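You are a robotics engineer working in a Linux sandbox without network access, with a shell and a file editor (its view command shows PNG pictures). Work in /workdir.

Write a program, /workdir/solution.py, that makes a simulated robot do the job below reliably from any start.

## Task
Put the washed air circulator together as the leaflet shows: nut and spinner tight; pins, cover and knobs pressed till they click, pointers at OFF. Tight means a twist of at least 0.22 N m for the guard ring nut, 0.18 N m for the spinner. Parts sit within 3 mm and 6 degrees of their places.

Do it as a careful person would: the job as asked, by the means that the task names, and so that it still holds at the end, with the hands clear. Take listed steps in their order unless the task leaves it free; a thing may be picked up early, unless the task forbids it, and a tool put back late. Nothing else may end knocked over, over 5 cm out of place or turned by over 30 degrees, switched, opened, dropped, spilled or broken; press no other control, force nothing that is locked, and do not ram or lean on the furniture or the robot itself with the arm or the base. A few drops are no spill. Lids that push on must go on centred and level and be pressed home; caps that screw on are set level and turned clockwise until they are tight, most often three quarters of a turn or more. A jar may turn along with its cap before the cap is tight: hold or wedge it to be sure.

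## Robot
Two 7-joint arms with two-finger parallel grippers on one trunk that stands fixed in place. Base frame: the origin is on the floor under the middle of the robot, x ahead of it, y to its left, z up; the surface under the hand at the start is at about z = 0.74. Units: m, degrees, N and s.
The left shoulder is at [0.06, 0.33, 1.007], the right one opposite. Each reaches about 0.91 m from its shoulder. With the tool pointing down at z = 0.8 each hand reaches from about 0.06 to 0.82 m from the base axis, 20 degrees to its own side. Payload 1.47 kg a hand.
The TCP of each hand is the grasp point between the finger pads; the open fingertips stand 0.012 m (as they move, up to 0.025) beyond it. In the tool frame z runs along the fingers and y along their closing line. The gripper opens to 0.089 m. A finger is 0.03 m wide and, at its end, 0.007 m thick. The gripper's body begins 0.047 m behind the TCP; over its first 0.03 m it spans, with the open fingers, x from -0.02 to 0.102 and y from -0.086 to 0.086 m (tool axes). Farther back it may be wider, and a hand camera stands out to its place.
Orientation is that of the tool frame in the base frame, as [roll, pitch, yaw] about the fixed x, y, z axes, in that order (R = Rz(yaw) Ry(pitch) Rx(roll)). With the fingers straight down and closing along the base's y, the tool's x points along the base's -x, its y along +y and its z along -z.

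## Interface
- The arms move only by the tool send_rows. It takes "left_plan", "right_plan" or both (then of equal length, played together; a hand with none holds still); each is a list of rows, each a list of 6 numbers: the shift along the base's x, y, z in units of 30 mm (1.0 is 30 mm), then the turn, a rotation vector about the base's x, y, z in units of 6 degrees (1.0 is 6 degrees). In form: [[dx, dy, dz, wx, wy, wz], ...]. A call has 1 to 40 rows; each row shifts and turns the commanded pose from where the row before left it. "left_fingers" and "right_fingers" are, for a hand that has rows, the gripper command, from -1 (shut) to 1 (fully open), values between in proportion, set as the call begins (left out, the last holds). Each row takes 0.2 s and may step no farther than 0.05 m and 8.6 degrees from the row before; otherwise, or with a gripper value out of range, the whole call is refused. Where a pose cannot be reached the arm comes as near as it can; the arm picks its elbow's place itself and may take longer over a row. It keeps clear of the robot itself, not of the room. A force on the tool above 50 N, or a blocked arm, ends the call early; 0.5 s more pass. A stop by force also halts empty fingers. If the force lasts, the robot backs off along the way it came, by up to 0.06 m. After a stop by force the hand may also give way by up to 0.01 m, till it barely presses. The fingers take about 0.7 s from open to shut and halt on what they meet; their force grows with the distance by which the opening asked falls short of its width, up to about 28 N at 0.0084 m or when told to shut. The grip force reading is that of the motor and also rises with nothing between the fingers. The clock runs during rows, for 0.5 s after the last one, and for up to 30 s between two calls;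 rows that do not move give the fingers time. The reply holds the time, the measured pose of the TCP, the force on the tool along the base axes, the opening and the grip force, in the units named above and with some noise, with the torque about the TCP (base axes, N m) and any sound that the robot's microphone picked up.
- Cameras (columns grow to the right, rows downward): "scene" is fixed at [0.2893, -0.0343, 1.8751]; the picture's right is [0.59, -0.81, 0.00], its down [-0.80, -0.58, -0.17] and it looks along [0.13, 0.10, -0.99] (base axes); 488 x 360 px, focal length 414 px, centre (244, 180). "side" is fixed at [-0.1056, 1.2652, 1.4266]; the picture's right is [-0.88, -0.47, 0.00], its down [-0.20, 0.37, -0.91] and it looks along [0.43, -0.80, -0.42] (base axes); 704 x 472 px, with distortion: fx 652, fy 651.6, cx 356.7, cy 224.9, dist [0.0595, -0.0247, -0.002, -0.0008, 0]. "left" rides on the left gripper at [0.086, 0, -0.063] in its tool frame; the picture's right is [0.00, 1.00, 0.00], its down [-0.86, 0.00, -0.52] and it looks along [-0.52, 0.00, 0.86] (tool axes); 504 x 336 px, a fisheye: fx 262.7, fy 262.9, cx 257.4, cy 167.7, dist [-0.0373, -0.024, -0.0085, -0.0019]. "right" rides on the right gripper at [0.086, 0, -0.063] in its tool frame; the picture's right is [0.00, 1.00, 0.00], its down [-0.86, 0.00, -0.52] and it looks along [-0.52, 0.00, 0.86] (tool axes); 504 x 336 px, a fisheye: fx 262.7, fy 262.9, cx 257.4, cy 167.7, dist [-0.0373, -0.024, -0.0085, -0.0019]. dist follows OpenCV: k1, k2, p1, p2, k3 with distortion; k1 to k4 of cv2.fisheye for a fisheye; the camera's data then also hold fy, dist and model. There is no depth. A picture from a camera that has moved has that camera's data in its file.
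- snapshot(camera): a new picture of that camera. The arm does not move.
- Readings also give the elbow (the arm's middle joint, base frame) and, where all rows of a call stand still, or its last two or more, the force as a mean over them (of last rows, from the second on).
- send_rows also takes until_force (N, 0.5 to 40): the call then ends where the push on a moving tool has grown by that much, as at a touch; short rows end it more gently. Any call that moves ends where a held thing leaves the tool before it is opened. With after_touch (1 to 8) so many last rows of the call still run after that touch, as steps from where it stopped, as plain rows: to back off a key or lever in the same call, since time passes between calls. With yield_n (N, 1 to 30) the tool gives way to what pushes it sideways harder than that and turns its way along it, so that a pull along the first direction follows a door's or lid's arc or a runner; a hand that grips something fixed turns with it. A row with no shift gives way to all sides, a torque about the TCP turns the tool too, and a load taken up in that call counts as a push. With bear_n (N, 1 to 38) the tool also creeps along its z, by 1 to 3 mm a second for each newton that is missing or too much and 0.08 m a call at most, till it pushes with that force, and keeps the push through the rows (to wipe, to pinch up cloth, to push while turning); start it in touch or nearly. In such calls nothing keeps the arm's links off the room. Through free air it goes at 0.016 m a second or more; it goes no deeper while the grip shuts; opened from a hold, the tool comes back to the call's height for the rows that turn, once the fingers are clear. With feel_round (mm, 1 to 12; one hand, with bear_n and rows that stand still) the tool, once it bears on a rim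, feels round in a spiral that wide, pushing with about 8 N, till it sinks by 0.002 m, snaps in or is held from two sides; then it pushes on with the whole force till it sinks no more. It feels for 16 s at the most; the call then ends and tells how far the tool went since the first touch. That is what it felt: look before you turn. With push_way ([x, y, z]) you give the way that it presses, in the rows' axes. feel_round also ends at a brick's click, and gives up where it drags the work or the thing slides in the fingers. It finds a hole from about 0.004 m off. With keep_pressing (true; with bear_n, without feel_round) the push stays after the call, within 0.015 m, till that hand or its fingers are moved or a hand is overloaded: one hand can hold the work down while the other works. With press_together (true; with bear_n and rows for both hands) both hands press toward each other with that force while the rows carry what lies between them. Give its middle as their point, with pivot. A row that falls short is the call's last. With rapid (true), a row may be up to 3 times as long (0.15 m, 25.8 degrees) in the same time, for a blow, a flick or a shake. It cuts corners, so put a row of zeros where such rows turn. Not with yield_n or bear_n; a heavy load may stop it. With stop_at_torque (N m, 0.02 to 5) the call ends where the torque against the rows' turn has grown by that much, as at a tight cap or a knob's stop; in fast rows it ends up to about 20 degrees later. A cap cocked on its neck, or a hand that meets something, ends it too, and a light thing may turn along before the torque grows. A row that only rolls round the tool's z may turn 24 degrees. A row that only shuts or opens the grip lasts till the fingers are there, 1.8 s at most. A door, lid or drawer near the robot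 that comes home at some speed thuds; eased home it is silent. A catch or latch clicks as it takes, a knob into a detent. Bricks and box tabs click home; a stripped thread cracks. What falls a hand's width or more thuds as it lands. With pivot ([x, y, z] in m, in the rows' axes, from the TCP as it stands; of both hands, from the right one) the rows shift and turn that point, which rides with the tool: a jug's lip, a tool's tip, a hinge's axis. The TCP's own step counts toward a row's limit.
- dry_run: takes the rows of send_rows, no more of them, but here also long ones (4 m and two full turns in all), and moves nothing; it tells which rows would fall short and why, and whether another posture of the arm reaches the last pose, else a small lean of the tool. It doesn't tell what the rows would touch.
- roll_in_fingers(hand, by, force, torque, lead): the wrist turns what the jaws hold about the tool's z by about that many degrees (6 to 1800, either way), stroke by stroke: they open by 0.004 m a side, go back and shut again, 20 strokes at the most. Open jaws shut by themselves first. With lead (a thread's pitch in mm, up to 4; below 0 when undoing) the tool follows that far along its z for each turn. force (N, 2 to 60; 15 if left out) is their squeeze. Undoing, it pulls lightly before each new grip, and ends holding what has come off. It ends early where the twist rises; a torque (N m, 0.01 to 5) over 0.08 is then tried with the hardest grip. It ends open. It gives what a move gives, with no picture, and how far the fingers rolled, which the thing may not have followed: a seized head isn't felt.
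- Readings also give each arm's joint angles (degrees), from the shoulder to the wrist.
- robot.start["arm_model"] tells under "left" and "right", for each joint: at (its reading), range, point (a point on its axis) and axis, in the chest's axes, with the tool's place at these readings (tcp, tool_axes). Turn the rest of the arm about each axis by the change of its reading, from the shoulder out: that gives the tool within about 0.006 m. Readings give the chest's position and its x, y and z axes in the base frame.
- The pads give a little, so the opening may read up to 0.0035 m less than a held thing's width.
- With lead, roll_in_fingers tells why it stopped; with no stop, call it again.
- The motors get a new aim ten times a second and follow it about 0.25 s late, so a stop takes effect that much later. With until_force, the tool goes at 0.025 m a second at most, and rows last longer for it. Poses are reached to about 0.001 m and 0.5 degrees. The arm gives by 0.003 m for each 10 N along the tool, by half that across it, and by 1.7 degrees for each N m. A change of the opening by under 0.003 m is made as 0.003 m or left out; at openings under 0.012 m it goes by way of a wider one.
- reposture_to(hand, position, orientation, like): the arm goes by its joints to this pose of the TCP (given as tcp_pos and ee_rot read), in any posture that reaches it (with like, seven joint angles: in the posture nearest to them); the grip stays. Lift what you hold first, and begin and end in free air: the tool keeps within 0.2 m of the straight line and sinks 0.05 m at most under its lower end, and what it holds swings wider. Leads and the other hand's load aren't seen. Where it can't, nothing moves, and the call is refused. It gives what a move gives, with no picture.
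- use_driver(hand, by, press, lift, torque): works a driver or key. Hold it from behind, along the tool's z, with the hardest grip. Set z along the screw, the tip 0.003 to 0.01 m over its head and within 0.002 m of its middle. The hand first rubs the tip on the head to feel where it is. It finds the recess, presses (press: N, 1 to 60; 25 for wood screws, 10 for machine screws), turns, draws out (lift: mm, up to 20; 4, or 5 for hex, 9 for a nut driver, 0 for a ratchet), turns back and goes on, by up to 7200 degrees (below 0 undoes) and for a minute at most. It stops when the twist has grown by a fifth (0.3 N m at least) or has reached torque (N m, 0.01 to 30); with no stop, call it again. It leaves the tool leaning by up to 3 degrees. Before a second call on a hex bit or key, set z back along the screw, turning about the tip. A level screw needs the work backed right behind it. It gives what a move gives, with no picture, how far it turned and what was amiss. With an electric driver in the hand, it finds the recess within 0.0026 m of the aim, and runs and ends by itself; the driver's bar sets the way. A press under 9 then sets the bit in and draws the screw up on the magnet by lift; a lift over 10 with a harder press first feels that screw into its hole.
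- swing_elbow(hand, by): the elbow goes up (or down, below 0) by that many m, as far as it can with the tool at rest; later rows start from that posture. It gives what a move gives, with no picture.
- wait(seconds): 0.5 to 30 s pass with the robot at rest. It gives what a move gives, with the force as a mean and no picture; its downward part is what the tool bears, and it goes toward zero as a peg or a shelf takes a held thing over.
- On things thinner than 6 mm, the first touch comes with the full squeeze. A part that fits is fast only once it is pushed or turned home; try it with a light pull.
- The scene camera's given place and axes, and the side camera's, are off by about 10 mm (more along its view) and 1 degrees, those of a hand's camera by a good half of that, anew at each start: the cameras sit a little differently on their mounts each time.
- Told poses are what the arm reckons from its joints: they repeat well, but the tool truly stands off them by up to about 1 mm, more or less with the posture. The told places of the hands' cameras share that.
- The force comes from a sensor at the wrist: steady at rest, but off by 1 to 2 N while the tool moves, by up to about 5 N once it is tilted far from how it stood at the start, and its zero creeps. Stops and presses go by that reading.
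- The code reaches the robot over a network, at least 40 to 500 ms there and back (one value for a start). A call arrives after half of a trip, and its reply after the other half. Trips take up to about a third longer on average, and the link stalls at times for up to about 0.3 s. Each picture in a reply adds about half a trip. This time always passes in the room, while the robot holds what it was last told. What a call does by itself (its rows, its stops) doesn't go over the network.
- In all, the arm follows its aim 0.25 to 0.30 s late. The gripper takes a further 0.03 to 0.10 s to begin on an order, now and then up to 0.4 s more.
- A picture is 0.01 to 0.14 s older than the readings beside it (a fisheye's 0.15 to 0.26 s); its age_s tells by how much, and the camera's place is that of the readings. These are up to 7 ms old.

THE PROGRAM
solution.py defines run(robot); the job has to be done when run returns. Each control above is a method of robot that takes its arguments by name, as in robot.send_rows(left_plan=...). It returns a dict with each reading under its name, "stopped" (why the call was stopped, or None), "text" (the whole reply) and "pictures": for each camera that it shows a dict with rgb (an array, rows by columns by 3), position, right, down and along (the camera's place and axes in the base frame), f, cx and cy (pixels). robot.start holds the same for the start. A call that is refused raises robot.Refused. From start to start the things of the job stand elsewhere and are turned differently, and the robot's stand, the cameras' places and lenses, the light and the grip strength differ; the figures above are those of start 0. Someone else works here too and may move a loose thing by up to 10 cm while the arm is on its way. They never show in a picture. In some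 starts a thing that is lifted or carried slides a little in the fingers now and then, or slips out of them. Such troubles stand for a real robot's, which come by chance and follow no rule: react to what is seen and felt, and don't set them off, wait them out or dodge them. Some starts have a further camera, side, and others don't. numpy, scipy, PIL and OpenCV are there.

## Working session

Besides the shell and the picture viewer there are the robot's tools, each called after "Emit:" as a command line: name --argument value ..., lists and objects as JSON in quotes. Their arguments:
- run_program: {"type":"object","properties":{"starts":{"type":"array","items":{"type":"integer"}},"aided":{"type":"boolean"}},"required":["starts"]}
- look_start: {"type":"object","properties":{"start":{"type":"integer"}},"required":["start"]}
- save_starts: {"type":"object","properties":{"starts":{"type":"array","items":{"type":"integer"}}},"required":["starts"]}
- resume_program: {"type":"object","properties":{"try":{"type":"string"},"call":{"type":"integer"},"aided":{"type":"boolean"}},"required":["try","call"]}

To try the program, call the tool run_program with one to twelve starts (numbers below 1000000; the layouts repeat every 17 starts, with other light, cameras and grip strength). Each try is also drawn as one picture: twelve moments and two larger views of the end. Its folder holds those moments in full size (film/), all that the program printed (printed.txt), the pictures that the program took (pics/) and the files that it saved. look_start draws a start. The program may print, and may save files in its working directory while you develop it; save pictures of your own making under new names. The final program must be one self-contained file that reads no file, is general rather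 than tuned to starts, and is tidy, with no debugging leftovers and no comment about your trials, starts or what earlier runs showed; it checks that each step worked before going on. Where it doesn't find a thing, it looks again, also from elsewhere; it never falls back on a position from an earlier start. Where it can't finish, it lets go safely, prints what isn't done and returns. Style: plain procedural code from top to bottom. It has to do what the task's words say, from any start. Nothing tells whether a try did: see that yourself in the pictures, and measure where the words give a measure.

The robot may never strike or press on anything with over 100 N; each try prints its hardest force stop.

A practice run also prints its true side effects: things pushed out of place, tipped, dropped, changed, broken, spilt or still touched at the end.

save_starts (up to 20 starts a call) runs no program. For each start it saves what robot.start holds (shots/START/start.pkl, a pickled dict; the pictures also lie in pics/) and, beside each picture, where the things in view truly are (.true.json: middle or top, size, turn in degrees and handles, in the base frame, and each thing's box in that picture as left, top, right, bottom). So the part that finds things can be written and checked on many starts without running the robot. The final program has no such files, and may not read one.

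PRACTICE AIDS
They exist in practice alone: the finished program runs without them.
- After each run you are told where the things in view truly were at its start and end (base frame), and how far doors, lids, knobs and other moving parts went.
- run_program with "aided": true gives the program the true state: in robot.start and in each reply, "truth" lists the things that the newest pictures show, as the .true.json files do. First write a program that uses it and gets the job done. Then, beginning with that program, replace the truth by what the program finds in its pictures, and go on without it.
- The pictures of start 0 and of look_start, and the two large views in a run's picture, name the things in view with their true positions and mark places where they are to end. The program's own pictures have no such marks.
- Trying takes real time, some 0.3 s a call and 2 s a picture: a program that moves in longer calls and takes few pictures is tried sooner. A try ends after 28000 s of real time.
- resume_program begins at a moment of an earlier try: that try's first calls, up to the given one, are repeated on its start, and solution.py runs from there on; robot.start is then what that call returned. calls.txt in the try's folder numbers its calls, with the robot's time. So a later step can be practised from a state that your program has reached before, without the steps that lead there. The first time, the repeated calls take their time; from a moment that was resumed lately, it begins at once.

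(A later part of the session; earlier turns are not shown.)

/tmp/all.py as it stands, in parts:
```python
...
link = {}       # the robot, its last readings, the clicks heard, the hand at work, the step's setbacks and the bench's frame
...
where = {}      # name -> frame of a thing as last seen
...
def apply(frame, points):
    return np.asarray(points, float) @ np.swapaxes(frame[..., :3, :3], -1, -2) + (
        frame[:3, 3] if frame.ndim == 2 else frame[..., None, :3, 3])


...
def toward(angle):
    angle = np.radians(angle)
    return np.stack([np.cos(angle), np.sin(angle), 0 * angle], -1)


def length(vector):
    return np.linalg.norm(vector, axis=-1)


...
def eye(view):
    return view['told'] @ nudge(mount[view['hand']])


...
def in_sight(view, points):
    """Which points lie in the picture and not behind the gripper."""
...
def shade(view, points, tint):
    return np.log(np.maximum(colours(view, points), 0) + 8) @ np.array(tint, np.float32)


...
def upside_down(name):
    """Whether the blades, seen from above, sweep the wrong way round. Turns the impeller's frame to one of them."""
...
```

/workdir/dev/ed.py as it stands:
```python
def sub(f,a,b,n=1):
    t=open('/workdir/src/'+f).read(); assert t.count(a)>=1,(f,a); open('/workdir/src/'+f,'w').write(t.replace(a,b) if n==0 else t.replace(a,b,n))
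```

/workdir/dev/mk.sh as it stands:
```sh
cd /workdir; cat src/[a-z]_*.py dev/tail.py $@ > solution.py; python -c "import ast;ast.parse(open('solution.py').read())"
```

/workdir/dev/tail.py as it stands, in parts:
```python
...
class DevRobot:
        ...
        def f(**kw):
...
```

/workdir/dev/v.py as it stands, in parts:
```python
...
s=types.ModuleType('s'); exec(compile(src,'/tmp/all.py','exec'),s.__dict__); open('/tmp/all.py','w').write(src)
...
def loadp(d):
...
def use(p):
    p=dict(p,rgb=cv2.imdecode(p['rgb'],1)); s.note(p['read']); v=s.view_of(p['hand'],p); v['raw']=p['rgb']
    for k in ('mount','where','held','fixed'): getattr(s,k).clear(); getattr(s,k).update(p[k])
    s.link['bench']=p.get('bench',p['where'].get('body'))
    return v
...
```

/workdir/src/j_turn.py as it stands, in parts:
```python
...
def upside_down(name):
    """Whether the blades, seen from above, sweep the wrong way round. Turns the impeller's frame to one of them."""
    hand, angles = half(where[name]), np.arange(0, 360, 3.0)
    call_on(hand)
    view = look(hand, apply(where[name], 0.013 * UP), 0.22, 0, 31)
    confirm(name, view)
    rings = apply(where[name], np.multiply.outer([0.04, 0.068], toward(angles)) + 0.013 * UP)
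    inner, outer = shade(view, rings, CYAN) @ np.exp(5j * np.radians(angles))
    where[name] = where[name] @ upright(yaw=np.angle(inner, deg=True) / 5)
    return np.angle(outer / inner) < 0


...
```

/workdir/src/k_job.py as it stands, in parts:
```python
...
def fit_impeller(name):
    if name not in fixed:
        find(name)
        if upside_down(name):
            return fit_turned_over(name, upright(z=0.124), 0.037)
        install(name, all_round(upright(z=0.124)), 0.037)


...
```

View /workdir/runs/037_start59/film.png

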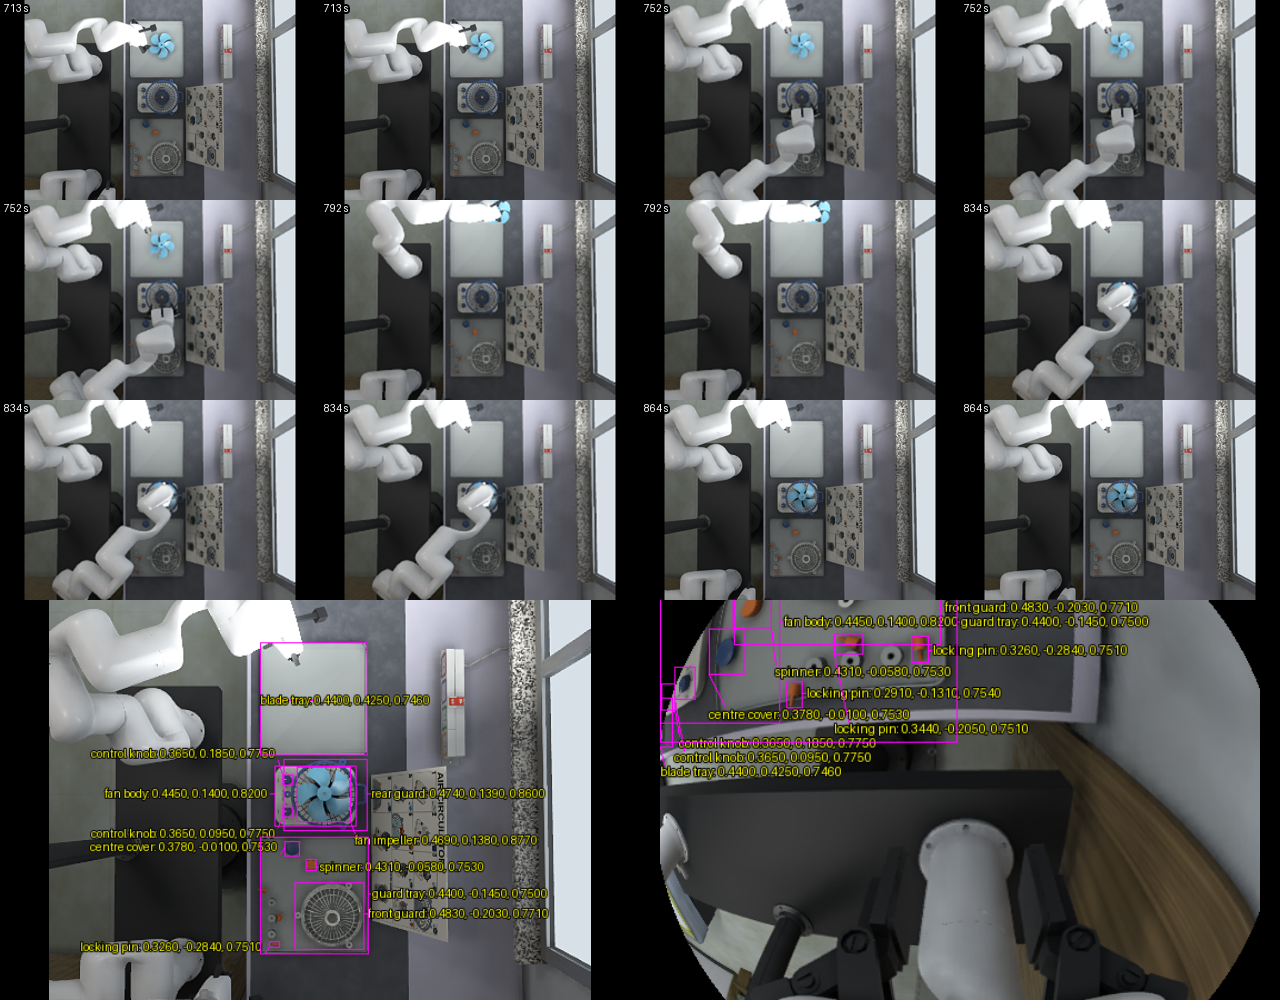

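```bash
cd /workdir/dev; python - <<'E'
from ed import sub
sub('k_job.py',"        if upside_down(name):","        if link['setbacks'] and upside_down(name):")
E
cat > t42.py <<'E'
from v import *
import sys
for d in sorted(glob.glob('/workdir/runs/03[4567]_start*')):
    P=loadp(d); out=[]
    for c in sorted(P):
        p=P[c]
        if 'impeller' not in p['where'] or 'impeller' in p['fixed'] or p['held']: continue
        v=use(p); F=s.where['impeller']; e=s.eye(v)[:3,3]-F[:3,3]
        ang=np.arange(0,360,3.0); rings=s.apply(F,np.multiply.outer([0.04,0.068],s.toward(ang))+0.013*s.UP)
        if s.length(e)>0.36 or e[2]/s.length(e)<0.85 or s.in_sight(v,rings).mean()<0.95: continue
        i,o=s.shade(v,rings,s.CYAN)@np.exp(5j*np.radians(ang)); out.append('%.0f(%.1f)'%(np.angle(o/i,deg=True),min(abs(i),abs(o))))
    print(d[-12:],*out[:6])
E
python t42.py
```

```text
/034_start39
/034_start51
/034_start52
/034_start53
/034_start55
/034_start57
/034_start58
/034_start59 -80(3.8) -81(3.6) -84(3.7) -79(3.6) -85(3.3) -82(3.4)
/034_start61
/034_start63
/034_start65
/034_start82
035_start100 77(6.2) 74(5.9)
035_start103
035_start105
035_start107
035_start108
035_start111
035_start115
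035_start116
035_start118
035_start120
035_start124
035_start133
/036_start59 -74(3.6) -76(3.2) -72(3.7)
/037_start59 -76(3.8)
```

```bash
cd /workdir/dev; sed -i 's/s.length(e)>0.36 or e\[2\]\/s.length(e)<0.85 or s.in_sight(v,rings).mean()<0.95/s.length(e)>0.42 or e[2]\/s.length(e)<0.75 or s.in_sight(v,rings).mean()<0.8/' t42.py; python t42.py
```

```text
/034_start39 68(3.2) 87(3.5) 48(4.8) 75(7.9) 48(4.6) 94(5.7)
/034_start51 26(3.9) 52(3.8) 62(4.0) 81(7.5) 60(4.0) 78(5.1)
/034_start52 43(3.0) 78(4.3) 58(3.7) 71(7.0) 62(3.6) 50(4.7)
/034_start53 44(4.7) 58(5.1) 70(5.5) 72(5.6) 68(6.3) 71(5.6)
/034_start55 89(2.2) 104(4.1) 62(4.4) 60(4.1) 63(6.7) 59(4.2)
/034_start57 33(5.4) 66(6.6) 59(5.6) 64(5.4) 94(5.1) 64(5.5)
/034_start58 31(2.5) 65(6.5) 68(5.3) 67(5.7) 64(5.6) 92(7.3)
/034_start59 34(4.3) 9(3.2) 62(3.9) 83(5.5) 69(5.5) 70(5.0)
/034_start61 65(3.8) 143(2.1) 99(2.9) 70(5.5) 70(5.7) 80(6.8)
/034_start63 51(3.8) 49(5.4) 75(5.1) 76(5.0) 74(5.8) 78(4.9)
/034_start65 48(5.8) 47(4.8) 69(7.1) 66(4.7) 60(5.2) 64(5.4)
/034_start82 68(4.7) 83(4.8) 77(4.8) 67(7.4) 66(5.2) 60(5.3)
035_start100 79(5.0) 83(5.9) 74(6.0) 75(6.1) 77(6.2) 75(6.1)
035_start103 62(5.1) 62(4.6) 71(4.6) 76(6.9) 71(4.7) 63(5.0)
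035_start105 50(5.5) 43(5.6) 45(4.9) 70(5.5) 82(6.2) 65(5.3)
035_start107 59(6.1) 66(4.7) 62(5.2) 67(5.5) 67(5.2) 74(7.2)
035_start108 56(5.4) 68(6.2) 71(5.1) 65(5.5) 94(4.8) 89(5.3)
035_start111 -3(3.7) 11(3.8) 78(4.9) 80(5.0) 76(5.6) 78(4.8)
035_start115 -7(1.7) -60(2.2) 60(4.6) 56(4.6) 55(4.5) 65(7.2)
035_start116 39(3.2) -6(3.2) 61(5.1) 81(6.0) 66(5.1) 78(7.6)
035_start118 44(5.2) 53(5.5) 50(6.2) 61(5.4) 84(5.2) 83(5.3)
035_start120 72(4.1) 70(4.6) 72(5.0) 62(4.7) 60(5.6) 75(5.0)
035_start124 26(4.0) 18(3.9) 69(5.6) 59(5.1) 63(5.2) 70(5.6)
035_start133 40(4.0) 33(5.2) 57(6.1) 78(6.3) 59(6.2) 75(7.0)
/036_start59 -74(3.6) -50(2.1) -76(3.2) -72(3.7) -42(5.0)
/037_start59 -76(3.8)
```

```bash
cd /workdir/dev; python - <<'E'
from ed import sub
sub('j_turn.py',"    return np.angle(outer / inner) < 0","    return np.angle(outer / inner, deg=True) < -30")
E
grep -n "upside_down" mock.py || sed -i '0,/^s\.snap *=/s//s.upside_down=lambda n:False\ns.snap=/' mock.py; grep -n "upside_down" mock.py; timeout 300 python mock.py 0 7 2>&1 | tail -8; sh mk.sh
```

```text
33:s.upside_down=lambda n:False
The air circulator is put together.
0 {'rows': 691, 'repo': 184} wall gap -0.0019 room (np.float64(0.0083), 'rear guard', 'left') 55s
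   wall -0.0196 start right repo (0.390 -0.250 1.067 s-180 l0) [  47.  -31.  -25.  126.  -13.   83. -153.] ['<module>', 'run', 'persist', 'leave_wall']
   lay pin 1 right 0.014 (0.503 -0.292 0.772 s9 l0) -> (0.653 -0.130 0.772 s-71 l0) cost 3.5 off 90
   lay pin 2 right 0.027 (0.439 -0.223 0.777 s-5 l-20) -> (0.658 -0.266 0.777 s101 l-20) cost 0.5 off 0
   lay pin 3 right 0.014 (0.438 -0.263 0.782 s16 l-19) -> (0.651 -0.267 0.782 s96 l-19) cost 0.5 off 0
The air circulator is put together.
7 {'rows': 696, 'repo': 166} wall gap -0.0196 room (np.float64(0.0167), 'knob 2', 'right') 55s
```

Emit:
run_program --starts '[140,141,142,143,144,145,146,147,148,149,151,152]' --aided true

```text
start 140: the program ran to its end; ended at 1850 s after 1241 calls; force stops 0; side effects: none; picture: runs/038_start140/film.png
truly, at the start (base frame, m): fan body middle [0.595, 0.09, 0.82], turned -90.0 degrees; rear guard middle [0.627, 0.437, 0.764], turned -90.0 degrees; fan impeller middle [0.519, 0.291, 0.757], turned -90.0 degrees; front guard middle [0.633, -0.253, 0.771], turned -90.0 degrees; guard ring nut middle [0.695, -0.08, 0.751], turned -90.0 degrees; spinner middle [0.536, -0.113, 0.753], turned -105.0 degrees; centre cover middle [0.54, -0.047, 0.754], turned -122.0 degrees; locking pin middle [0.504, -0.191, 0.751], turned -34.0 degrees; locking pin middle [0.498, -0.245, 0.751], turned -47.0 degrees; locking pin middle [0.526, -0.366, 0.752], turned -103.0 degrees; control knob middle [0.455, -0.05, 0.752], turned 57.0 degrees; control knob middle [0.453, -0.132, 0.752], turned -99.0 degrees; guard tray middle [0.59, -0.195, 0.75], turned -90.0 degrees; blade tray middle [0.59, 0.375, 0.746], turned -90.0 degrees
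truly, at the end (base frame, m): fan body middle [0.595, 0.092, 0.82], turned -94.0 degrees; rear guard middle [0.624, 0.09, 0.86], turned -94.0 degrees; fan impeller middle [0.619, 0.088, 0.877], turned 159.0 degrees; front guard middle [0.61, 0.091, 0.903], turned -94.0 degrees; spinner middle [0.62, 0.091, 0.899], turned -144.0 degrees; centre cover middle [0.619, 0.091, 0.932], turned -41.0 degrees; locking pin middle [0.663, 0.002, 0.885], turned 18.0 degrees; locking pin middle [0.522, 0.097, 0.886], turned -13.0 degrees; locking pin middle [0.675, 0.172, 0.886], turned -18.0 degrees; control knob middle [0.512, 0.053, 0.775], turned -95.0 degrees; control knob middle [0.519, 0.143, 0.775], turned -94.0 degrees; blade tray middle [0.59, 0.375, 0.746], turned -90.0 degrees
truly, parts that move: socket bar switch turns from -6 (shut) to 6 (open) degrees: -6 at the start, -6 to -6 on the way, -6 at the end
Setback: the impeller is not where it was
The air circulator is put together.

start 141: the program ran to its end; ended at 2247 s after 1236 calls; force stops 0; side effects: none; picture: runs/038_start141/film.png
truly, at the start (base frame, m): fan body middle [0.645, 0.14, 0.82], turned -90.0 degrees; rear guard middle [0.677, 0.487, 0.764], turned -90.0 degrees; fan impeller middle [0.569, 0.341, 0.757], turned -90.0 degrees; front guard middle [0.683, -0.203, 0.771], turned -90.0 degrees; guard ring nut middle [0.745, -0.03, 0.751], turned -90.0 degrees; spinner middle [0.67, -0.03, 0.753], turned -90.0 degrees; centre cover middle [0.586, -0.007, 0.753], turned -89.0 degrees; locking pin middle [0.558, -0.159, 0.751], turned 116.0 degrees; locking pin middle [0.523, -0.238, 0.751], turned 130.0 degrees; locking pin middle [0.554, -0.293, 0.751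], turned 15.0 degrees; control knob middle [0.527, -0.03, 0.752], turned -90.0 degrees; control knob middle [0.548, -0.115, 0.752], turned 25.0 degrees; guard tray middle [0.64, -0.145, 0.75], turned -90.0 degrees
truly, at the end (base frame, m): fan body middle [0.645, 0.142, 0.82], turned -93.0 degrees; rear guard middle [0.674, 0.141, 0.86], turned -93.0 degrees; fan impeller middle [0.672, 0.141, 0.877], turned -93.0 degrees; front guard middle [0.66, 0.141, 0.903], turned -93.0 degrees; guard ring nut middle [0.67, 0.141, 0.85], turned -83.0 degrees; spinner middle [0.67, 0.141, 0.899], turned -39.0 degrees; centre cover middle [0.669, 0.141, 0.932], turned -15.0 degrees; locking pin middle [0.572, 0.145, 0.885], turned 64.0 degrees; locking pin middle [0.723, 0.223, 0.886], turned 36.0 degrees; locking pin middle [0.715, 0.054, 0.886], turned 14.0 degrees; control knob middle [0.562, 0.101, 0.775], turned -93.0 degrees; control knob middle [0.567, 0.191, 0.775], turned -92.0 degrees; blade tray middle [0.64, 0.425, 0.746], turned -90.0 degrees
truly, parts that move: socket bar switch turns from -6 (shut) to 6 (open) degrees: -6 at the start, -6 to -6 on the way, -6 at the end
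Setback: the fingers did not close on the pin
The air circulator is put together.

start 142: the program ran to its end; ended at 2028 s after 1197 calls; force stops 0; side effects: none; picture: runs/038_start142/film.png
truly, at the start (base frame, m): fan body middle [0.635, 0.153, 0.82], turned -91.0 degrees; rear guard middle [0.677, 0.487, 0.764], turned -90.0 degrees; fan impeller middle [0.569, 0.341, 0.757], turned -90.0 degrees; front guard middle [0.669, -0.19, 0.771], turned -91.0 degrees; guard ring nut middle [0.733, -0.018, 0.751], turned -91.0 degrees; spinner middle [0.674, -0.005, 0.753], turned -18.0 degrees; centre cover middle [0.59, -0.039, 0.753], turned 37.0 degrees; locking pin middle [0.539, -0.133, 0.751], turned 144.0 degrees; locking pin middle [0.547, -0.202, 0.751], turned 105.0 degrees; locking pin middle [0.531, -0.331, 0.747], turned -6.0 degrees; control knob middle [0.514, 0.0, 0.752], turned -108.0 degrees; control knob middle [0.514, -0.081, 0.752], turned -91.0 degrees; guard tray middle [0.627, -0.132, 0.75], turned -91.0 degrees
truly, at the end (base frame, m): fan body middle [0.633, 0.154, 0.82], turned -90.0 degrees; rear guard middle [0.661, 0.154, 0.86], turned -90.0 degrees; fan impeller middle [0.661, 0.154, 0.877], turned -90.0 degrees; front guard middle [0.648, 0.154, 0.903], turned -90.0 degrees; guard ring nut middle [0.658, 0.154, 0.85], turned -79.0 degrees; spinner middle [0.658, 0.154, 0.899], turned 23.0 degrees; centre cover middle [0.657, 0.154, 0.932], turned 42.0 degrees; locking pin middle [0.707, 0.239, 0.886], turned 124.0 degrees; locking pin middle [0.559, 0.155, 0.885], turned 75.0 degrees; locking pin middle [0.706, 0.069, 0.885], turned -59.0 degrees; control knob middle [0.553, 0.109, 0.775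], turned -90.0 degrees; control knob middle [0.553, 0.199, 0.775], turned -91.0 degrees; blade tray middle [0.64, 0.425, 0.746], turned -90.0 degrees
truly, parts that move: socket bar switch turns from -6 (shut) to 6 (open) degrees: -6 at the start, -6 to -6 on the way, -6 at the end
The air circulator is put together.

start 143: the program ran to its end; ended at 1886 s after 1204 calls; force stops 1, the hardest at 50 N; side effects: none; picture: runs/038_start143/film.png
truly, at the start (base frame, m): fan body middle [0.588, 0.091, 0.82], turned -90.0 degrees; rear guard middle [0.627, 0.437, 0.764], turned -90.0 degrees; fan impeller middle [0.519, 0.291, 0.757], turned -90.0 degrees; front guard middle [0.624, -0.252, 0.771], turned -90.0 degrees; guard ring nut middle [0.687, -0.079, 0.751], turned -90.0 degrees; spinner middle [0.612, -0.079, 0.753], turned -90.0 degrees; centre cover middle [0.523, -0.098, 0.753], turned -103.0 degrees; locking pin middle [0.442, -0.223, 0.751], turned 81.0 degrees; locking pin middle [0.444, -0.268, 0.751], turned 106.0 degrees; locking pin middle [0.49, -0.294, 0.751], turned 9.0 degrees; control knob middle [0.459, -0.061, 0.752], turned -163.0 degrees; control knob middle [0.469, -0.143, 0.752], turned -90.0 degrees; guard tray middle [0.581, -0.193, 0.75], turned -90.0 degrees; blade tray middle [0.59, 0.375, 0.746], turned -90.0 degrees
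truly, at the end (base frame, m): fan body middle [0.587, 0.092, 0.82], turned -94.0 degrees; rear guard middle [0.617, 0.09, 0.86], turned -93.0 degrees; fan impeller middle [0.614, 0.088, 0.877], turned -153.0 degrees; front guard middle [0.603, 0.091, 0.903], turned -93.0 degrees; guard ring nut middle [0.612, 0.09, 0.85], turned -113.0 degrees; spinner middle [0.612, 0.09, 0.899], turned -40.0 degrees; centre cover middle [0.612, 0.09, 0.932], turned -106.0 degrees; locking pin middle [0.657, 0.002, 0.886], turned 67.0 degrees; locking pin middle [0.667, 0.172, 0.885], turned 18.0 degrees; locking pin middle [0.515, 0.096, 0.886], turned 80.0 degrees; control knob middle [0.51, 0.142, 0.775], turned -94.0 degrees; control knob middle [0.504, 0.053, 0.775], turned -94.0 degrees; blade tray middle [0.59, 0.375, 0.746], turned -90.0 degrees
truly, parts that move: socket bar switch turns from -6 (shut) to 6 (open) degrees: -6 at the start, -6 to -6 on the way, -6 at the end
The air circulator is put together.

start 144: the program ran to its end; ended at 1797 s after 1294 calls; force stops 0; side effects: none; picture: runs/038_start144/film.png
truly, at the start (base frame, m): fan body middle [0.445, 0.14, 0.82], turned -90.0 degrees; rear guard middle [0.477, 0.487, 0.764], turned -90.0 degrees; fan impeller middle [0.369, 0.341, 0.757], turned -90.0 degrees; front guard middle [0.483, -0.203, 0.771], turned -90.0 degrees; guard ring nut middle [0.545, -0.03, 0.751], turned -90.0 degrees; spinner middle [0.431, -0.058, 0.753], turned 79.0 degrees; centre cover middle [0.378, -0.01, 0.753], turned -91.0 degrees; locking pin middle [0.291, -0.131, 0.754], turned -2.0 degrees; locking pin middle [0.346, -0.206, 0.751], turned -115.0 degrees; locking pin middle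 [0.326, -0.286, 0.751], turned 6.0 degrees; control knob middle [0.297, 0.056, 0.748], turned 74.0 degrees; control knob middle [0.327, -0.095, 0.752], turned -90.0 degrees; guard tray middle [0.44, -0.145, 0.75], turned -90.0 degrees; fan leaflet middle [0.705, -0.01, 0.873], turned -90.0 degrees; blade tray middle [0.44, 0.425, 0.746], turned -90.0 degrees
truly, at the end (base frame, m): fan body middle [0.445, 0.141, 0.82], turned -89.0 degrees; rear guard middle [0.473, 0.142, 0.86], turned -89.0 degrees; fan impeller middle [0.473, 0.142, 0.877], turned -89.0 degrees; front guard middle [0.46, 0.142, 0.903], turned -89.0 degrees; guard ring nut middle [0.47, 0.142, 0.85], turned -123.0 degrees; spinner middle [0.47, 0.142, 0.899], turned 43.0 degrees; centre cover middle [0.377, -0.01, 0.753], turned -91.0 degrees; locking pin middle [0.29, -0.131, 0.754], turned 16.0 degrees; locking pin middle [0.343, -0.206, 0.751], turned 160.0 degrees; locking pin middle [0.371, 0.14, 0.885], turned 80.0 degrees; control knob middle [0.364, 0.184, 0.775], turned -88.0 degrees; control knob middle [0.366, 0.094, 0.775], turned -89.0 degrees; blade tray middle [0.44, 0.425, 0.746], turned -90.0 degrees; guard tray middle [0.439, -0.145, 0.75], turned -90.0 degrees
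truly, parts that move: socket bar switch turns from -6 (shut) to 6 (open) degrees: -6 at the start, -6 to -6 on the way, -6 at the end
Setback: the pin did not click
Setback: the pin did not click
Setback: the pin did not click
Setback: the pin did not click
Setback: the pin did not click
Setback: the pin did not click
Setback: the pin did not click
Setback: the pin did not click
Setback: the pin did not click
Setback: the pin did not click
Setback: the pin did not click
Setback: the pin did not click
Not done: pin 1, pin 2, pin 3, cover

start 145: the program ran to its end; ended at 1864 s after 1147 calls; force stops 0; side effects: none; picture: runs/038_start145/film.png
truly, at the start (base frame, m): fan body middle [0.695, 0.09, 0.82], turned -90.0 degrees; rear guard middle [0.727, 0.437, 0.764], turned -90.0 degrees; fan impeller middle [0.619, 0.291, 0.757], turned -90.0 degrees; front guard middle [0.733, -0.253, 0.771], turned -90.0 degrees; guard ring nut middle [0.795, -0.08, 0.751], turned -90.0 degrees; spinner middle [0.72, -0.08, 0.753], turned -90.0 degrees; centre cover middle [0.652, -0.116, 0.753], turned -135.0 degrees; locking pin middle [0.57, -0.215, 0.76], turned -90.0 degrees; locking pin middle [0.552, -0.247, 0.751], turned 42.0 degrees; locking pin middle [0.528, -0.361, 0.747], turned -139.0 degrees; control knob middle [0.577, -0.08, 0.752], turned -90.0 degrees; control knob middle [0.577, -0.145, 0.752], turned -90.0 degrees
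truly, at the end (base frame, m): fan body middle [0.695, 0.09, 0.82], turned -90.0 degrees; rear guard middle [0.725, 0.09, 0.86], turned -91.0 degrees; fan impeller middle [0.723, 0.09, 0.877], turned -105.0 degrees; front guard middle [0.711, 0.09, 0.903], turned -91.0 degrees; guard ring nut middle [0.72, 0.09, 0.85], turned -94.0 degrees; spinner middle [0.72, 0.09, 0.899], turned -79.0 degrees; centre cover middle [0.72, 0.09, 0.932], turned -120.0 degrees; locking pin middle [0.623, 0.091, 0.885], turned -90.0 degrees; locking pin middle [0.77, 0.174, 0.886], turned 103.0 degrees; locking pin middle [0.769, 0.005, 0.886], turned -87.0 degrees; control knob middle [0.615, 0.135, 0.775], turned -88.0 degrees; control knob middle [0.615, 0.045, 0.775], turned -90.0 degrees; blade tray middle [0.69, 0.375, 0.746], turned -90.0 degrees
truly, parts that move: socket bar switch turns from -6 (shut) to 6 (open) degrees: -6 at the start, -6 to -6 on the way, -6 at the end
The air circulator is put together.

start 146: the program ran to its end; ended at 2193 s after 1212 calls; force stops 0; side effects: none; picture: runs/038_start146/film.png
truly, at the start (base frame, m): fan body middle [0.545, 0.14, 0.82], turned -90.0 degrees; rear guard middle [0.577, 0.487, 0.764], turned -90.0 degrees; fan impeller middle [0.469, 0.341, 0.757], turned -90.0 degrees; front guard middle [0.583, -0.203, 0.771], turned -90.0 degrees; guard ring nut middle [0.645, -0.03, 0.751], turned -90.0 degrees; spinner middle [0.586, -0.073, 0.753], turned -111.0 degrees; centre cover middle [0.518, -0.054, 0.753], turned 60.0 degrees; locking pin middle [0.437, -0.173, 0.751], turned -125.0 degrees; locking pin middle [0.451, -0.206, 0.751], turned -22.0 degrees; locking pin middle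 [0.387, -0.328, 0.747], turned -3.0 degrees; control knob middle [0.427, -0.03, 0.752], turned -90.0 degrees; control knob middle [0.439, -0.116, 0.752], turned -148.0 degrees; guard tray middle [0.54, -0.145, 0.75], turned -90.0 degrees
truly, at the end (base frame, m): fan body middle [0.544, 0.14, 0.82], turned -90.0 degrees; rear guard middle [0.574, 0.139, 0.86], turned -90.0 degrees; fan impeller middle [0.571, 0.137, 0.877], turned -151.0 degrees; front guard middle [0.561, 0.139, 0.903], turned -90.0 degrees; spinner middle [0.569, 0.14, 0.899], turned -115.0 degrees; centre cover middle [0.57, 0.139, 0.932], turned 132.0 degrees; locking pin middle [0.619, 0.224, 0.885], turned 8.0 degrees; locking pin middle [0.472, 0.139, 0.887], turned -10.0 degrees; locking pin middle [0.619, 0.055, 0.885], turned -68.0 degrees; control knob middle [0.465, 0.186, 0.775], turned -91.0 degrees; control knob middle [0.464, 0.096, 0.775], turned -91.0 degrees; blade tray middle [0.54, 0.425, 0.746], turned -90.0 degrees; guard tray middle [0.537, -0.147, 0.75], turned -90.0 degrees
truly, parts that move: socket bar switch turns from -6 (shut) to 6 (open) degrees: -6 at the start, -6 to -6 on the way, -6 at the end
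The air circulator is put together.

start 147: the program ran to its end; ended at 2012 s after 1153 calls; force stops 0; side effects: none; picture: runs/038_start147/film.png
truly, at the start (base frame, m): fan body middle [0.645, 0.09, 0.82], turned -90.0 degrees; rear guard middle [0.677, 0.437, 0.764], turned -90.0 degrees; fan impeller middle [0.569, 0.291, 0.757], turned -90.0 degrees; front guard middle [0.683, -0.253, 0.771], turned -90.0 degrees; guard ring nut middle [0.745, -0.08, 0.751], turned -90.0 degrees; spinner middle [0.67, -0.08, 0.753], turned -90.0 degrees; centre cover middle [0.6, -0.102, 0.753], turned -3.0 degrees; locking pin middle [0.551, -0.195, 0.751], turned -159.0 degrees; locking pin middle [0.555, -0.29, 0.751], turned 100.0 degrees; locking pin middle [0.508, -0.326, 0.751], turned -152.0 degrees; control knob middle [0.527, -0.08, 0.752], turned -90.0 degrees; control knob middle [0.533, -0.154, 0.752], turned -36.0 degrees; guard tray middle [0.64, -0.195, 0.75], turned -90.0 degrees
truly, at the end (base frame, m): fan body middle [0.645, 0.089, 0.82], turned -91.0 degrees; rear guard middle [0.674, 0.089, 0.86], turned -91.0 degrees; fan impeller middle [0.673, 0.088, 0.877], turned -105.0 degrees; front guard middle [0.661, 0.089, 0.903], turned -91.0 degrees; guard ring nut middle [0.67, 0.089, 0.85], turned -93.0 degrees; spinner middle [0.67, 0.089, 0.899], turned -81.0 degrees; centre cover middle [0.67, 0.089, 0.932], turned 27.0 degrees; locking pin middle [0.718, 0.003, 0.885], turned -5.0 degrees; locking pin middle [0.572, 0.09, 0.885], turned 133.0 degrees; locking pin middle [0.72, 0.173, 0.886], turned 77.0 degrees; control knob middle [0.565, 0.135, 0.775], turned -92.0 degrees; control knob middle [0.564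, 0.045, 0.775], turned -91.0 degrees; blade tray middle [0.64, 0.375, 0.746], turned -90.0 degrees
truly, parts that move: socket bar switch turns from -6 (shut) to 6 (open) degrees: -6 at the start, -6 to -6 on the way, -6 at the end
The air circulator is put together.

start 148: the program ran to its end; ended at 1657 s after 1100 calls; force stops 0; side effects: none; picture: runs/038_start148/film.png
truly, at the start (base frame, m): fan body middle [0.645, 0.09, 0.82], turned -90.0 degrees; rear guard middle [0.677, 0.437, 0.764], turned -90.0 degrees; fan impeller middle [0.569, 0.291, 0.757], turned -90.0 degrees; front guard middle [0.683, -0.253, 0.771], turned -90.0 degrees; guard ring nut middle [0.745, -0.08, 0.751], turned -90.0 degrees; spinner middle [0.67, -0.08, 0.753], turned -90.0 degrees; centre cover middle [0.598, -0.08, 0.753], turned -90.0 degrees; locking pin middle [0.52, -0.215, 0.76], turned -90.0 degrees; locking pin middle [0.5, -0.255, 0.751], turned 77.0 degrees; locking pin middle [0.516, -0.374, 0.747], turned 165.0 degrees; control knob middle [0.527, -0.08, 0.752], turned -90.0 degrees; control knob middle [0.527, -0.145, 0.752], turned -90.0 degrees; guard tray middle [0.64, -0.195, 0.75], turned -90.0 degrees
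truly, at the end (base frame, m): fan body middle [0.643, 0.091, 0.82], turned -90.0 degrees; rear guard middle [0.673, 0.091, 0.86], turned -90.0 degrees; fan impeller middle [0.671, 0.09, 0.877], turned -105.0 degrees; front guard middle [0.659, 0.091, 0.903], turned -90.0 degrees; guard ring nut middle [0.668, 0.091, 0.85], turned -93.0 degrees; spinner middle [0.668, 0.091, 0.899], turned -79.0 degrees; centre cover middle [0.668, 0.092, 0.932], turned -77.0 degrees; locking pin middle [0.571, 0.091, 0.886], turned -60.0 degrees; locking pin middle [0.717, 0.176, 0.885], turned 124.0 degrees; locking pin middle [0.718, 0.006, 0.886], turned -8.0 degrees; control knob middle [0.563, 0.045, 0.775], turned -90.0 degrees; control knob middle [0.563, 0.135, 0.775], turned -90.0 degrees; blade tray middle [0.64, 0.375, 0.746], turned -90.0 degrees
truly, parts that move: socket bar switch turns from -6 (shut) to 6 (open) degrees: -6 at the start, -6 to -6 on the way, -6 at the end
The air circulator is put together.

start 149: the program ran to its end; ended at 2093 s after 1205 calls; force stops 0; side effects: none; picture: runs/038_start149/film.png
truly, at the start (base frame, m): fan body middle [0.645, 0.14, 0.82], turned -90.0 degrees; rear guard middle [0.677, 0.487, 0.764], turned -90.0 degrees; fan impeller middle [0.569, 0.341, 0.757], turned -90.0 degrees; front guard middle [0.683, -0.203, 0.771], turned -90.0 degrees; guard ring nut middle [0.745, -0.03, 0.751], turned -90.0 degrees; spinner middle [0.491, 0.101, 0.749], turned 114.0 degrees; centre cover middle [0.598, -0.03, 0.753], turned -90.0 degrees; locking pin middle [0.52, -0.165, 0.76], turned -90.0 degrees; locking pin middle [0.545, -0.205, 0.751], turned -174.0 degrees; locking pin middle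 [0.548, -0.269, 0.751], turned 165.0 degrees; control knob middle [0.546, -0.055, 0.752], turned -4.0 degrees; control knob middle [0.527, -0.095, 0.752], turned -90.0 degrees; guard tray middle [0.64, -0.145, 0.75], turned -90.0 degrees; blade tray middle [0.64, 0.425, 0.746], turned -90.0 degrees
truly, at the end (base frame, m): fan body middle [0.646, 0.139, 0.82], turned -90.0 degrees; rear guard middle [0.675, 0.138, 0.86], turned -90.0 degrees; fan impeller middle [0.67, 0.136, 0.877], turned 149.0 degrees; front guard middle [0.662, 0.139, 0.903], turned -90.0 degrees; guard ring nut middle [0.671, 0.139, 0.85], turned -78.0 degrees; spinner middle [0.671, 0.139, 0.899], turned 126.0 degrees; centre cover middle [0.671, 0.139, 0.932], turned -60.0 degrees; locking pin middle [0.573, 0.139, 0.885], turned -30.0 degrees; locking pin middle [0.721, 0.223, 0.885], turned 145.0 degrees; locking pin middle [0.72, 0.053, 0.886], turned 70.0 degrees; control knob middle [0.566, 0.184, 0.775], turned -90.0 degrees; control knob middle [0.566, 0.094, 0.775], turned -90.0 degrees; blade tray middle [0.64, 0.425, 0.746], turned -90.0 degrees
truly, parts that move: socket bar switch turns from -6 (shut) to 6 (open) degrees: -6 at the start, -6 to -6 on the way, -6 at the end
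The air circulator is put together.

start 151: the program ran to its end; ended at 1824 s after 1153 calls; force stops 0; side effects: none; picture: runs/038_start151/film.png
truly, at the start (base frame, m): fan body middle [0.645, 0.09, 0.82], turned -90.0 degrees; rear guard middle [0.677, 0.437, 0.764], turned -90.0 degrees; fan impeller middle [0.569, 0.291, 0.757], turned -90.0 degrees; front guard middle [0.683, -0.253, 0.771], turned -90.0 degrees; guard ring nut middle [0.745, -0.08, 0.751], turned -90.0 degrees; spinner middle [0.682, -0.103, 0.753], turned -122.0 degrees; centre cover middle [0.598, -0.08, 0.753], turned -90.0 degrees; locking pin middle [0.52, -0.215, 0.76], turned -90.0 degrees; locking pin middle [0.491, -0.266, 0.754], turned -3.0 degrees; locking pin middle [0.501, -0.31, 0.751], turned 76.0 degrees; control knob middle [0.546, -0.086, 0.752], turned 6.0 degrees; control knob middle [0.55, -0.144, 0.752], turned 149.0 degrees; guard tray middle [0.64, -0.195, 0.75], turned -90.0 degrees
truly, at the end (base frame, m): fan body middle [0.645, 0.089, 0.82], turned -91.0 degrees; rear guard middle [0.674, 0.089, 0.86], turned -90.0 degrees; fan impeller middle [0.673, 0.088, 0.877], turned -105.0 degrees; front guard middle [0.661, 0.09, 0.903], turned -90.0 degrees; guard ring nut middle [0.67, 0.089, 0.85], turned -110.0 degrees; spinner middle [0.67, 0.089, 0.899], turned -113.0 degrees; centre cover middle [0.67, 0.09, 0.932], turned -78.0 degrees; locking pin middle [0.572, 0.09, 0.886], turned -31.0 degrees; locking pin middle [0.719, 0.004, 0.886], turned -6.0 degrees; locking pin middle [0.72, 0.174, 0.886], turned 77.0 degrees; control knob middle [0.565, 0.135, 0.775], turned -91.0 degrees; control knob middle [0.564, 0.045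, 0.775], turned -90.0 degrees; blade tray middle [0.64, 0.375, 0.746], turned -90.0 degrees
truly, parts that move: socket bar switch turns from -6 (shut) to 6 (open) degrees: -6 at the start, -6 to -6 on the way, -6 at the end
Setback: the right arm was stopped on its way: stopped in row 6 (right hand): the held thing left the tool; the commanded pose is now the measured one
Setback: the right hand was stopped: stopped in row 6 (right hand): the held thing left the tool; the commanded pose is now the measured one
The air circulator is put together.

start 152: the program ran to its end; ended at 1847 s after 1117 calls; force stops 0; side effects: none; picture: runs/038_start152/film.png
truly, at the start (base frame, m): fan body middle [0.686, 0.145, 0.82], turned -91.0 degrees; rear guard middle [0.727, 0.487, 0.764], turned -90.0 degrees; fan impeller middle [0.619, 0.341, 0.757], turned -90.0 degrees; front guard middle [0.72, -0.198, 0.771], turned -91.0 degrees; guard ring nut middle [0.784, -0.026, 0.751], turned -91.0 degrees; spinner middle [0.709, -0.025, 0.753], turned -91.0 degrees; centre cover middle [0.637, -0.024, 0.753], turned -91.0 degrees; locking pin middle [0.578, -0.131, 0.751], turned 104.0 degrees; locking pin middle [0.557, -0.203, 0.76], turned -91.0 degrees; locking pin middle [0.593, -0.33, 0.747], turned -23.0 degrees; control knob middle [0.573, 0.008, 0.752], turned -28.0 degrees; control knob middle [0.565, -0.088, 0.752], turned -91.0 degrees; guard tray middle [0.678, -0.14, 0.75], turned -91.0 degrees
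truly, at the end (base frame, m): fan body middle [0.686, 0.143, 0.82], turned -90.0 degrees; rear guard middle [0.715, 0.143, 0.86], turned -89.0 degrees; fan impeller middle [0.714, 0.143, 0.877], turned -104.0 degrees; front guard middle [0.701, 0.143, 0.903], turned -89.0 degrees; guard ring nut middle [0.711, 0.143, 0.85], turned -93.0 degrees; spinner middle [0.711, 0.143, 0.899], turned -110.0 degrees; centre cover middle [0.71, 0.143, 0.932], turned -66.0 degrees; locking pin middle [0.759, 0.228, 0.885], turned 84.0 degrees; locking pin middle [0.613, 0.141, 0.886], turned -60.0 degrees; locking pin middle [0.761, 0.058, 0.886], turned -37.0 degrees; control knob middle [0.606, 0.188, 0.775], turned -92.0 degrees; control knob middle [0.606, 0.098, 0.775], turned -90.0 degrees; blade tray middle [0.69, 0.425, 0.746], turned -90.0 degrees
truly, parts that move: socket bar switch turns from -6 (shut) to 6 (open) degrees: -6 at the start, -6 to -6 on the way, -6 at the end
Setback: the front guard is not where it was
Setback: the front guard is not where it was
The air circulator is put together.
```

```bash
cd /workdir; L=runs/038_start144/log.txt; n=$(grep -n "> work_in" $L | head -1 | cut -d: -f1); sed -n "$((n-14)),$((n+62))p" $L | cut -c1-150 | sed 's/ q3 .* ey [-0-9.]*//' ; grep -n "heard" $L | sed 's/ q3 .* ey [-0-9.]*//' | cut -c1-220
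```

```text
1174.2 #756     . repo r 0  (0.3590 0.1397 0.9790 s1 l0) F [0.3, 0.0, -1.4] Tz -0.02 o 0.0136  
1176.2 #757     . send r 3  (0.3585 0.1414 0.9395 s1 l0) F [0.1, 0.5, -0.9] Tz -0.02 o 0.0136  
1176.2 #757     > regard right
1176.2 #758      fit pin moved [-0.   0.3  1. ] share 0.86 err [-0.2 -0.7  1.1] true [0.369, 0.142, 0.911] yaw 79.0/-14 tilt 0/0
1176.2 #758      fit pin moved [-0.   0.3  5. ] share 0.91 err [-0.2 -0.7  1.1] true [0.369, 0.142, 0.911] yaw 79.0/-14 tilt 0/0
1176.2 #758      fit pin moved [-0.   1.2 -1.8] share 0.23 err [-0.2  0.2 -9.7] true [0.369, 0.142, 0.911] yaw 79.0/-14 tilt 0/0
1176.2 #758       in hand [10.1  0.5 42. ] err [-0.2 -1.   0.1] true [0.369, 0.142, 0.911] yaw 79.0/-14 tilt 0/0
1177.8 #759     . send r 3 {'until_force': 6} (0.3585 0.1403 0.9295 s1 l0) F [0.39, 0.19, -1.16] Tz -0.01 o 0.0136  
1178.8 #760     . send r 2  (0.3587 0.1405 0.9307 s1 l0) F [0.2, 0.2, -1.1] Tz -0.01 o 0.0136  
1179.8 #761     . send r 2  (0.3586 0.1404 0.9306 s1 l0) F [0.15, 0.19, -1.08] Tz -0.01 o 0.0136  
1180.8 #762     . send r 2  (0.3584 0.1405 0.9274 s1 l0) F [0.1, 0.3, -1.1] Tz -0.01 o 0.0136  
1181.8 #763     . send r 2  (0.3596 0.1404 0.9254 s1 l0) F [0.4, 0.3, -1.0] Tz -0.01 o 0.0136  
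1182.8 #764     . send r 2  (0.3589 0.1406 0.9227 s1 l0) F [0.7, 0.5, -1.4] Tz -0.01 o 0.0136  
1183.8 #765     . send r 2  (0.3590 0.1405 0.9219 s1 l0) F [0.0, 0.3, -1.0] Tz -0.01 o 0.0136  
1183.8 #765   > work_in right pin 1
1184.8 #766    . send r 2  (0.3591 0.1405 0.9230 s1 l0) F [-0.1, 0.2, -1.2] Tz -0.01 o 0.0136  
1185.8 #767    . send r 2  (0.3591 0.1405 0.9230 s1 l0) F [0.1, 0.2, -1.1] Tz -0.01 o 0.0136  
1186.8 #768    . send r 2  (0.3590 0.1404 0.9209 s1 l0) F [0.2, -0.4, 0.7] Tz -0.01 o 0.0136  
1187.8 #769    . send r 2  (0.3590 0.1404 0.9205 s1 l0) F [-0.9, -1.6, 3.4] Tz -0.03 o 0.0136  
1188.7 #770    . send r 2  (0.3589 0.1403 0.9204 s1 l1) F [-1.2, -1.4, 6.6] Tz -0.03 o 0.0136  
1189.7 #771    . send r 2  (0.3590 0.1403 0.9199 s1 l1) F [-0.4, -1.9, 8.1] Tz -0.04 o 0.0136  
1190.7 #772    . send r 2  (0.3589 0.1401 0.9196 s1 l1) F [-0.5, -1.3, 9.7] Tz -0.03 o 0.0136  
1191.7 #773    . send r 2  (0.3588 0.1401 0.9189 s1 l1) F [-0.5, -0.3, 11.8] Tz -0.02 o 0.0136  
1192.7 #774    . send r 2  (0.3586 0.1399 0.9181 s1 l1) F [-0.3, -1.6, 16.0] Tz -0.03 o 0.0136  
1193.7 #775    . send r 2  (0.3585 0.1397 0.9177 s1 l1) F [-0.1, -0.9, 17.4] Tz -0.03 o 0.0136  
1194.7 #776    . send r 2  (0.3585 0.1399 0.9170 s1 l1) F [-0.8, -2.2, 20.1] Tz -0.04 o 0.0136  
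1194.7 #776    > let_go right
1195.7 #777     . send r 2  (0.3589 0.1393 0.9143 s1 l0) F [2.8, 2.8, -5.6] Tz 0.03 o 0.0136  {'heard': 'snap'}
1197.1 #778     . send r 1 {'right_fingers': -0.5135135135135135} (0.3589 0.1394 0.9142 s1 l0) F [0.19, 0.15, -1.14] Tz -0.01 o 0.0216 q3 2 q7 57 q5 -
1198.9 #779     . send r 6  (0.3582 0.1397 0.9466 s1 l0) F [0.2, -0.1, -1.2] Tz -0.02 o 0.0216  
1198.9 #779   > press pin 1
1200.5 #780    . send r 3  (0.3583 0.1395 0.9770 s1 l0) F [0.0, -0.1, -1.3] Tz -0.02 o 0.0216  
1203.1 #781    . repo r 0  (0.3736 -0.2611 0.9952 s0 l4) F [0.2, 0.2, -1.2] Tz -0.02 o 0.0216  
1204.7 #782    . repo r 0  (0.2301 -0.3289 1.0001 s0 l5) F [0.0, 0.3, -1.0] Tz -0.02 o 0.0216  
1206.5 #783    . send r 2  (0.2299 -0.3310 1.0003 s0 l5) F [0.0, 0.1, -1.0] Tz -0.02 o 0.0216  
1208.5 #784    . repo l 0  (0.3457 0.1530 0.9678 s-32 l20) F [0.0, -0.1, 0.4] Tz 0.03 o 0.0424  
1209.5 #785    . send l 2  (0.3443 0.1547 0.9677 s-32 l20) F [-0.1, -0.5, 0.5] Tz 0.04 o 0.0424  
1210.7 #786    . send l 1 {'left_fingers': 1.0} (0.3447 0.1546 0.9676 s-32 l20) F [-0.09, -0.39, 0.47] Tz 0.05 o 0.0888
1210.7 #787    fit pin 1 moved [1.5 1.5 0. ] share 0.97 err [-0.3  0.5 -0.1] true [0.371, 0.14, 0.886] yaw 79.0/-14 tilt 3/0
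1212.2 #788    . send l 1 {'left_fingers': -1.0} (0.3447 0.1545 0.9678 s-32 l20) F [-0.11, -0.51, 0.5] Tz 0.05 o 0.0  
1214.8 #789    . repo l 0  (0.3599 0.1381 0.9640 s15 l-0) F [-0.2, -0.7, 0.5] Tz 0.0 o 0.0  
1215.8 #790    . send l 2  (0.3601 0.1378 0.9441 s15 l-0) F [-0.1, -0.7, 0.7] Tz 0.0 o 0.0  
1217.3 #791    . send l 4 {'until_force': 6} (0.3603 0.1375 0.9315 s15 l0) F [0.03, -0.6, 0.45] Tz 0.01 o 0.0  
1218.2 #792    . send l 2  (0.3602 0.1375 0.9296 s15 l0) F [0.1, -0.6, 0.5] Tz 0.0 o 0.0  
1219.2 #793    . send l 2  (0.3592 0.1374 0.9275 s15 l0) F [0.0, -0.5, 0.6] Tz 0.0 o 0.0  
1220.2 #794    . send l 2  (0.3603 0.1373 0.9256 s15 l0) F [0.0, -0.5, 0.6] Tz 0.0 o 0.0  
1221.2 #795    . send l 2  (0.3596 0.1373 0.9238 s15 l0) F [0.0, -0.6, 0.6] Tz 0.0 o 0.0  
1222.2 #796    . send l 2  (0.3606 0.1373 0.9235 s15 l0) F [-1.4, 0.1, 3.8] Tz 0.01 o 0.0  
1223.2 #797    . send l 2  (0.3605 0.1375 0.9235 s15 l0) F [-0.5, -1.3, 5.3] Tz 0.0 o 0.0  
1224.2 #798    . send l 2  (0.3608 0.1370 0.9234 s15 l0) F [-2.1, 1.1, 11.0] Tz 0.03 o 0.0  
1225.2 #799    . send l 2  (0.3603 0.1376 0.9231 s15 l1) F [-1.2, -0.3, 13.2] Tz 0.01 o 0.0  
1226.2 #800    . send l 2  (0.3604 0.1371 0.9226 s15 l1) F [-3.3, 2.0, 18.7] Tz 0.03 o 0.0  
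1227.2 #801    . send l 2  (0.3600 0.1375 0.9224 s15 l1) F [-2.1, -0.2, 22.8] Tz 0.03 o 0.0  
1228.2 #802    . send l 2  (0.3600 0.1375 0.9223 s15 l1) F [-3.2, 0.2, 26.7] Tz 0.03 o 0.0  
1229.1 #803    . send l 2  (0.3599 0.1375 0.9223 s15 l1) F [-1.6, 0.4, 27.6] Tz 0.01 o 0.0  
1230.1 #804    . send l 2  (0.3597 0.1378 0.9222 s15 l2) F [-0.4, -1.7, 28.2] Tz 0.02 o 0.0  
1231.1 #805    . send l 2  (0.3597 0.1378 0.9222 s15 l2) F [-1.2, 1.2, 30.8] Tz 0.0 o 0.0  
1232.1 #806    . send l 2  (0.3597 0.1378 0.9222 s15 l2) F [-0.3, -1.6, 28.4] Tz 0.01 o 0.0  
1233.1 #807    . send l 2  (0.3597 0.1378 0.9222 s15 l2) F [-1.2, -1.1, 30.4] Tz 0.01 o 0.0  
1234.1 #808    . send l 2  (0.3596 0.1378 0.9222 s15 l2) F [2.3, 0.2, 28.0] Tz -0.01 o 0.0  
1235.1 #809    . send l 2  (0.3596 0.1379 0.9222 s15 l2) F [-1.1, -1.0, 30.2] Tz 0.02 o 0.0  
1236.1 #810    . send l 2  (0.3597 0.1378 0.9222 s15 l2) F [-3.7, -0.8, 31.4] Tz 0.03 o 0.0  
1237.1 #811    . send l 2  (0.3597 0.1379 0.9222 s15 l2) F [-0.5, -3.9, 27.9] Tz 0.03 o 0.0  
1238.1 #812    . send l 2  (0.3596 0.1379 0.9222 s15 l2) F [0.9, -1.4, 29.1] Tz -0.01 o 0.0  
1239.1 #813    . send l 2  (0.3595 0.1378 0.9221 s15 l2) F [3.3, 0.7, 28.8] Tz -0.03 o 0.0  
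1240.1 #814    . send l 2  (0.3596 0.1378 0.9222 s15 l2) F [-1.0, 1.2, 30.9] Tz 0.0 o 0.0  
1241.1 #815    . send l 2  (0.3597 0.1378 0.9222 s15 l2) F [-3.6, 1.5, 32.2] Tz 0.02 o 0.0  
1242.1 #816    . send l 2  (0.3597 0.1379 0.9222 s15 l2) F [-0.3, -1.4, 28.5] Tz 0.02 o 0.0  
1243.1 #817    . send l 2  (0.3596 0.1379 0.9222 s15 l2) F [-0.3, -3.8, 27.8] Tz 0.03 o 0.0  
1244.1 #818    . send l 2  (0.3596 0.1379 0.9222 s15 l2) F [1.0, -1.5, 29.3] Tz -0.01 o 0.0  
1245.0 #819    . send l 2  (0.3596 0.1378 0.9221 s15 l2) F [1.2, 0.7, 29.9] Tz -0.02 o 0.0  
1246.0 #820    . send l 2  (0.3596 0.1377 0.9221 s15 l2) F [-1.0, 3.4, 31.6] Tz -0.02 o 0.0  
1247.0 #821    . send l 2  (0.3596 0.1378 0.9222 s15 l2) F [-0.2, 0.8, 29.2] Tz 0.0 o 0.0  
1250.6 #822    . send l 15 {'bear_n': 38, 'push_way': [0, 0, -1]} (0.3596 0.1378 0.9221 s15 l2) F [-5.05, 1.22, 37.7] Tz 0.04 o 0.0 q3 2 q7 47 q5 0 q6
1252.4 #823    . send l 6  (0.3592 0.1366 0.9423 s15 l-0) F [-0.2, -0.5, 0.6] Tz 0.0 o 0.0  
1252.4 #823    ! press Setback('the pin did not click')
1252.4 #823   ! fit_pin Setback('the pin did not click')
150: 188.8 #134    . send r 2  (0.3618 0.1956 0.8076 s90 l1) F [-1.7, -2.1, 29.5] Tz -0.02 o 0.0  {'heard': 'snap'}
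286: 316.2 #246    . send r 2  (0.3598 0.0835 0.8071 s75 l2) F [-2.7, -0.8, 30.4] Tz -0.03 o 0.0  {'heard': 'snap'}
952:1195.7 #777     . send r 2  (0.3589 0.1393 0.9143 s1 l0) F [2.8, 2.8, -5.6] Tz 0.03 o 0.0136  {'heard': 'snap'}
```

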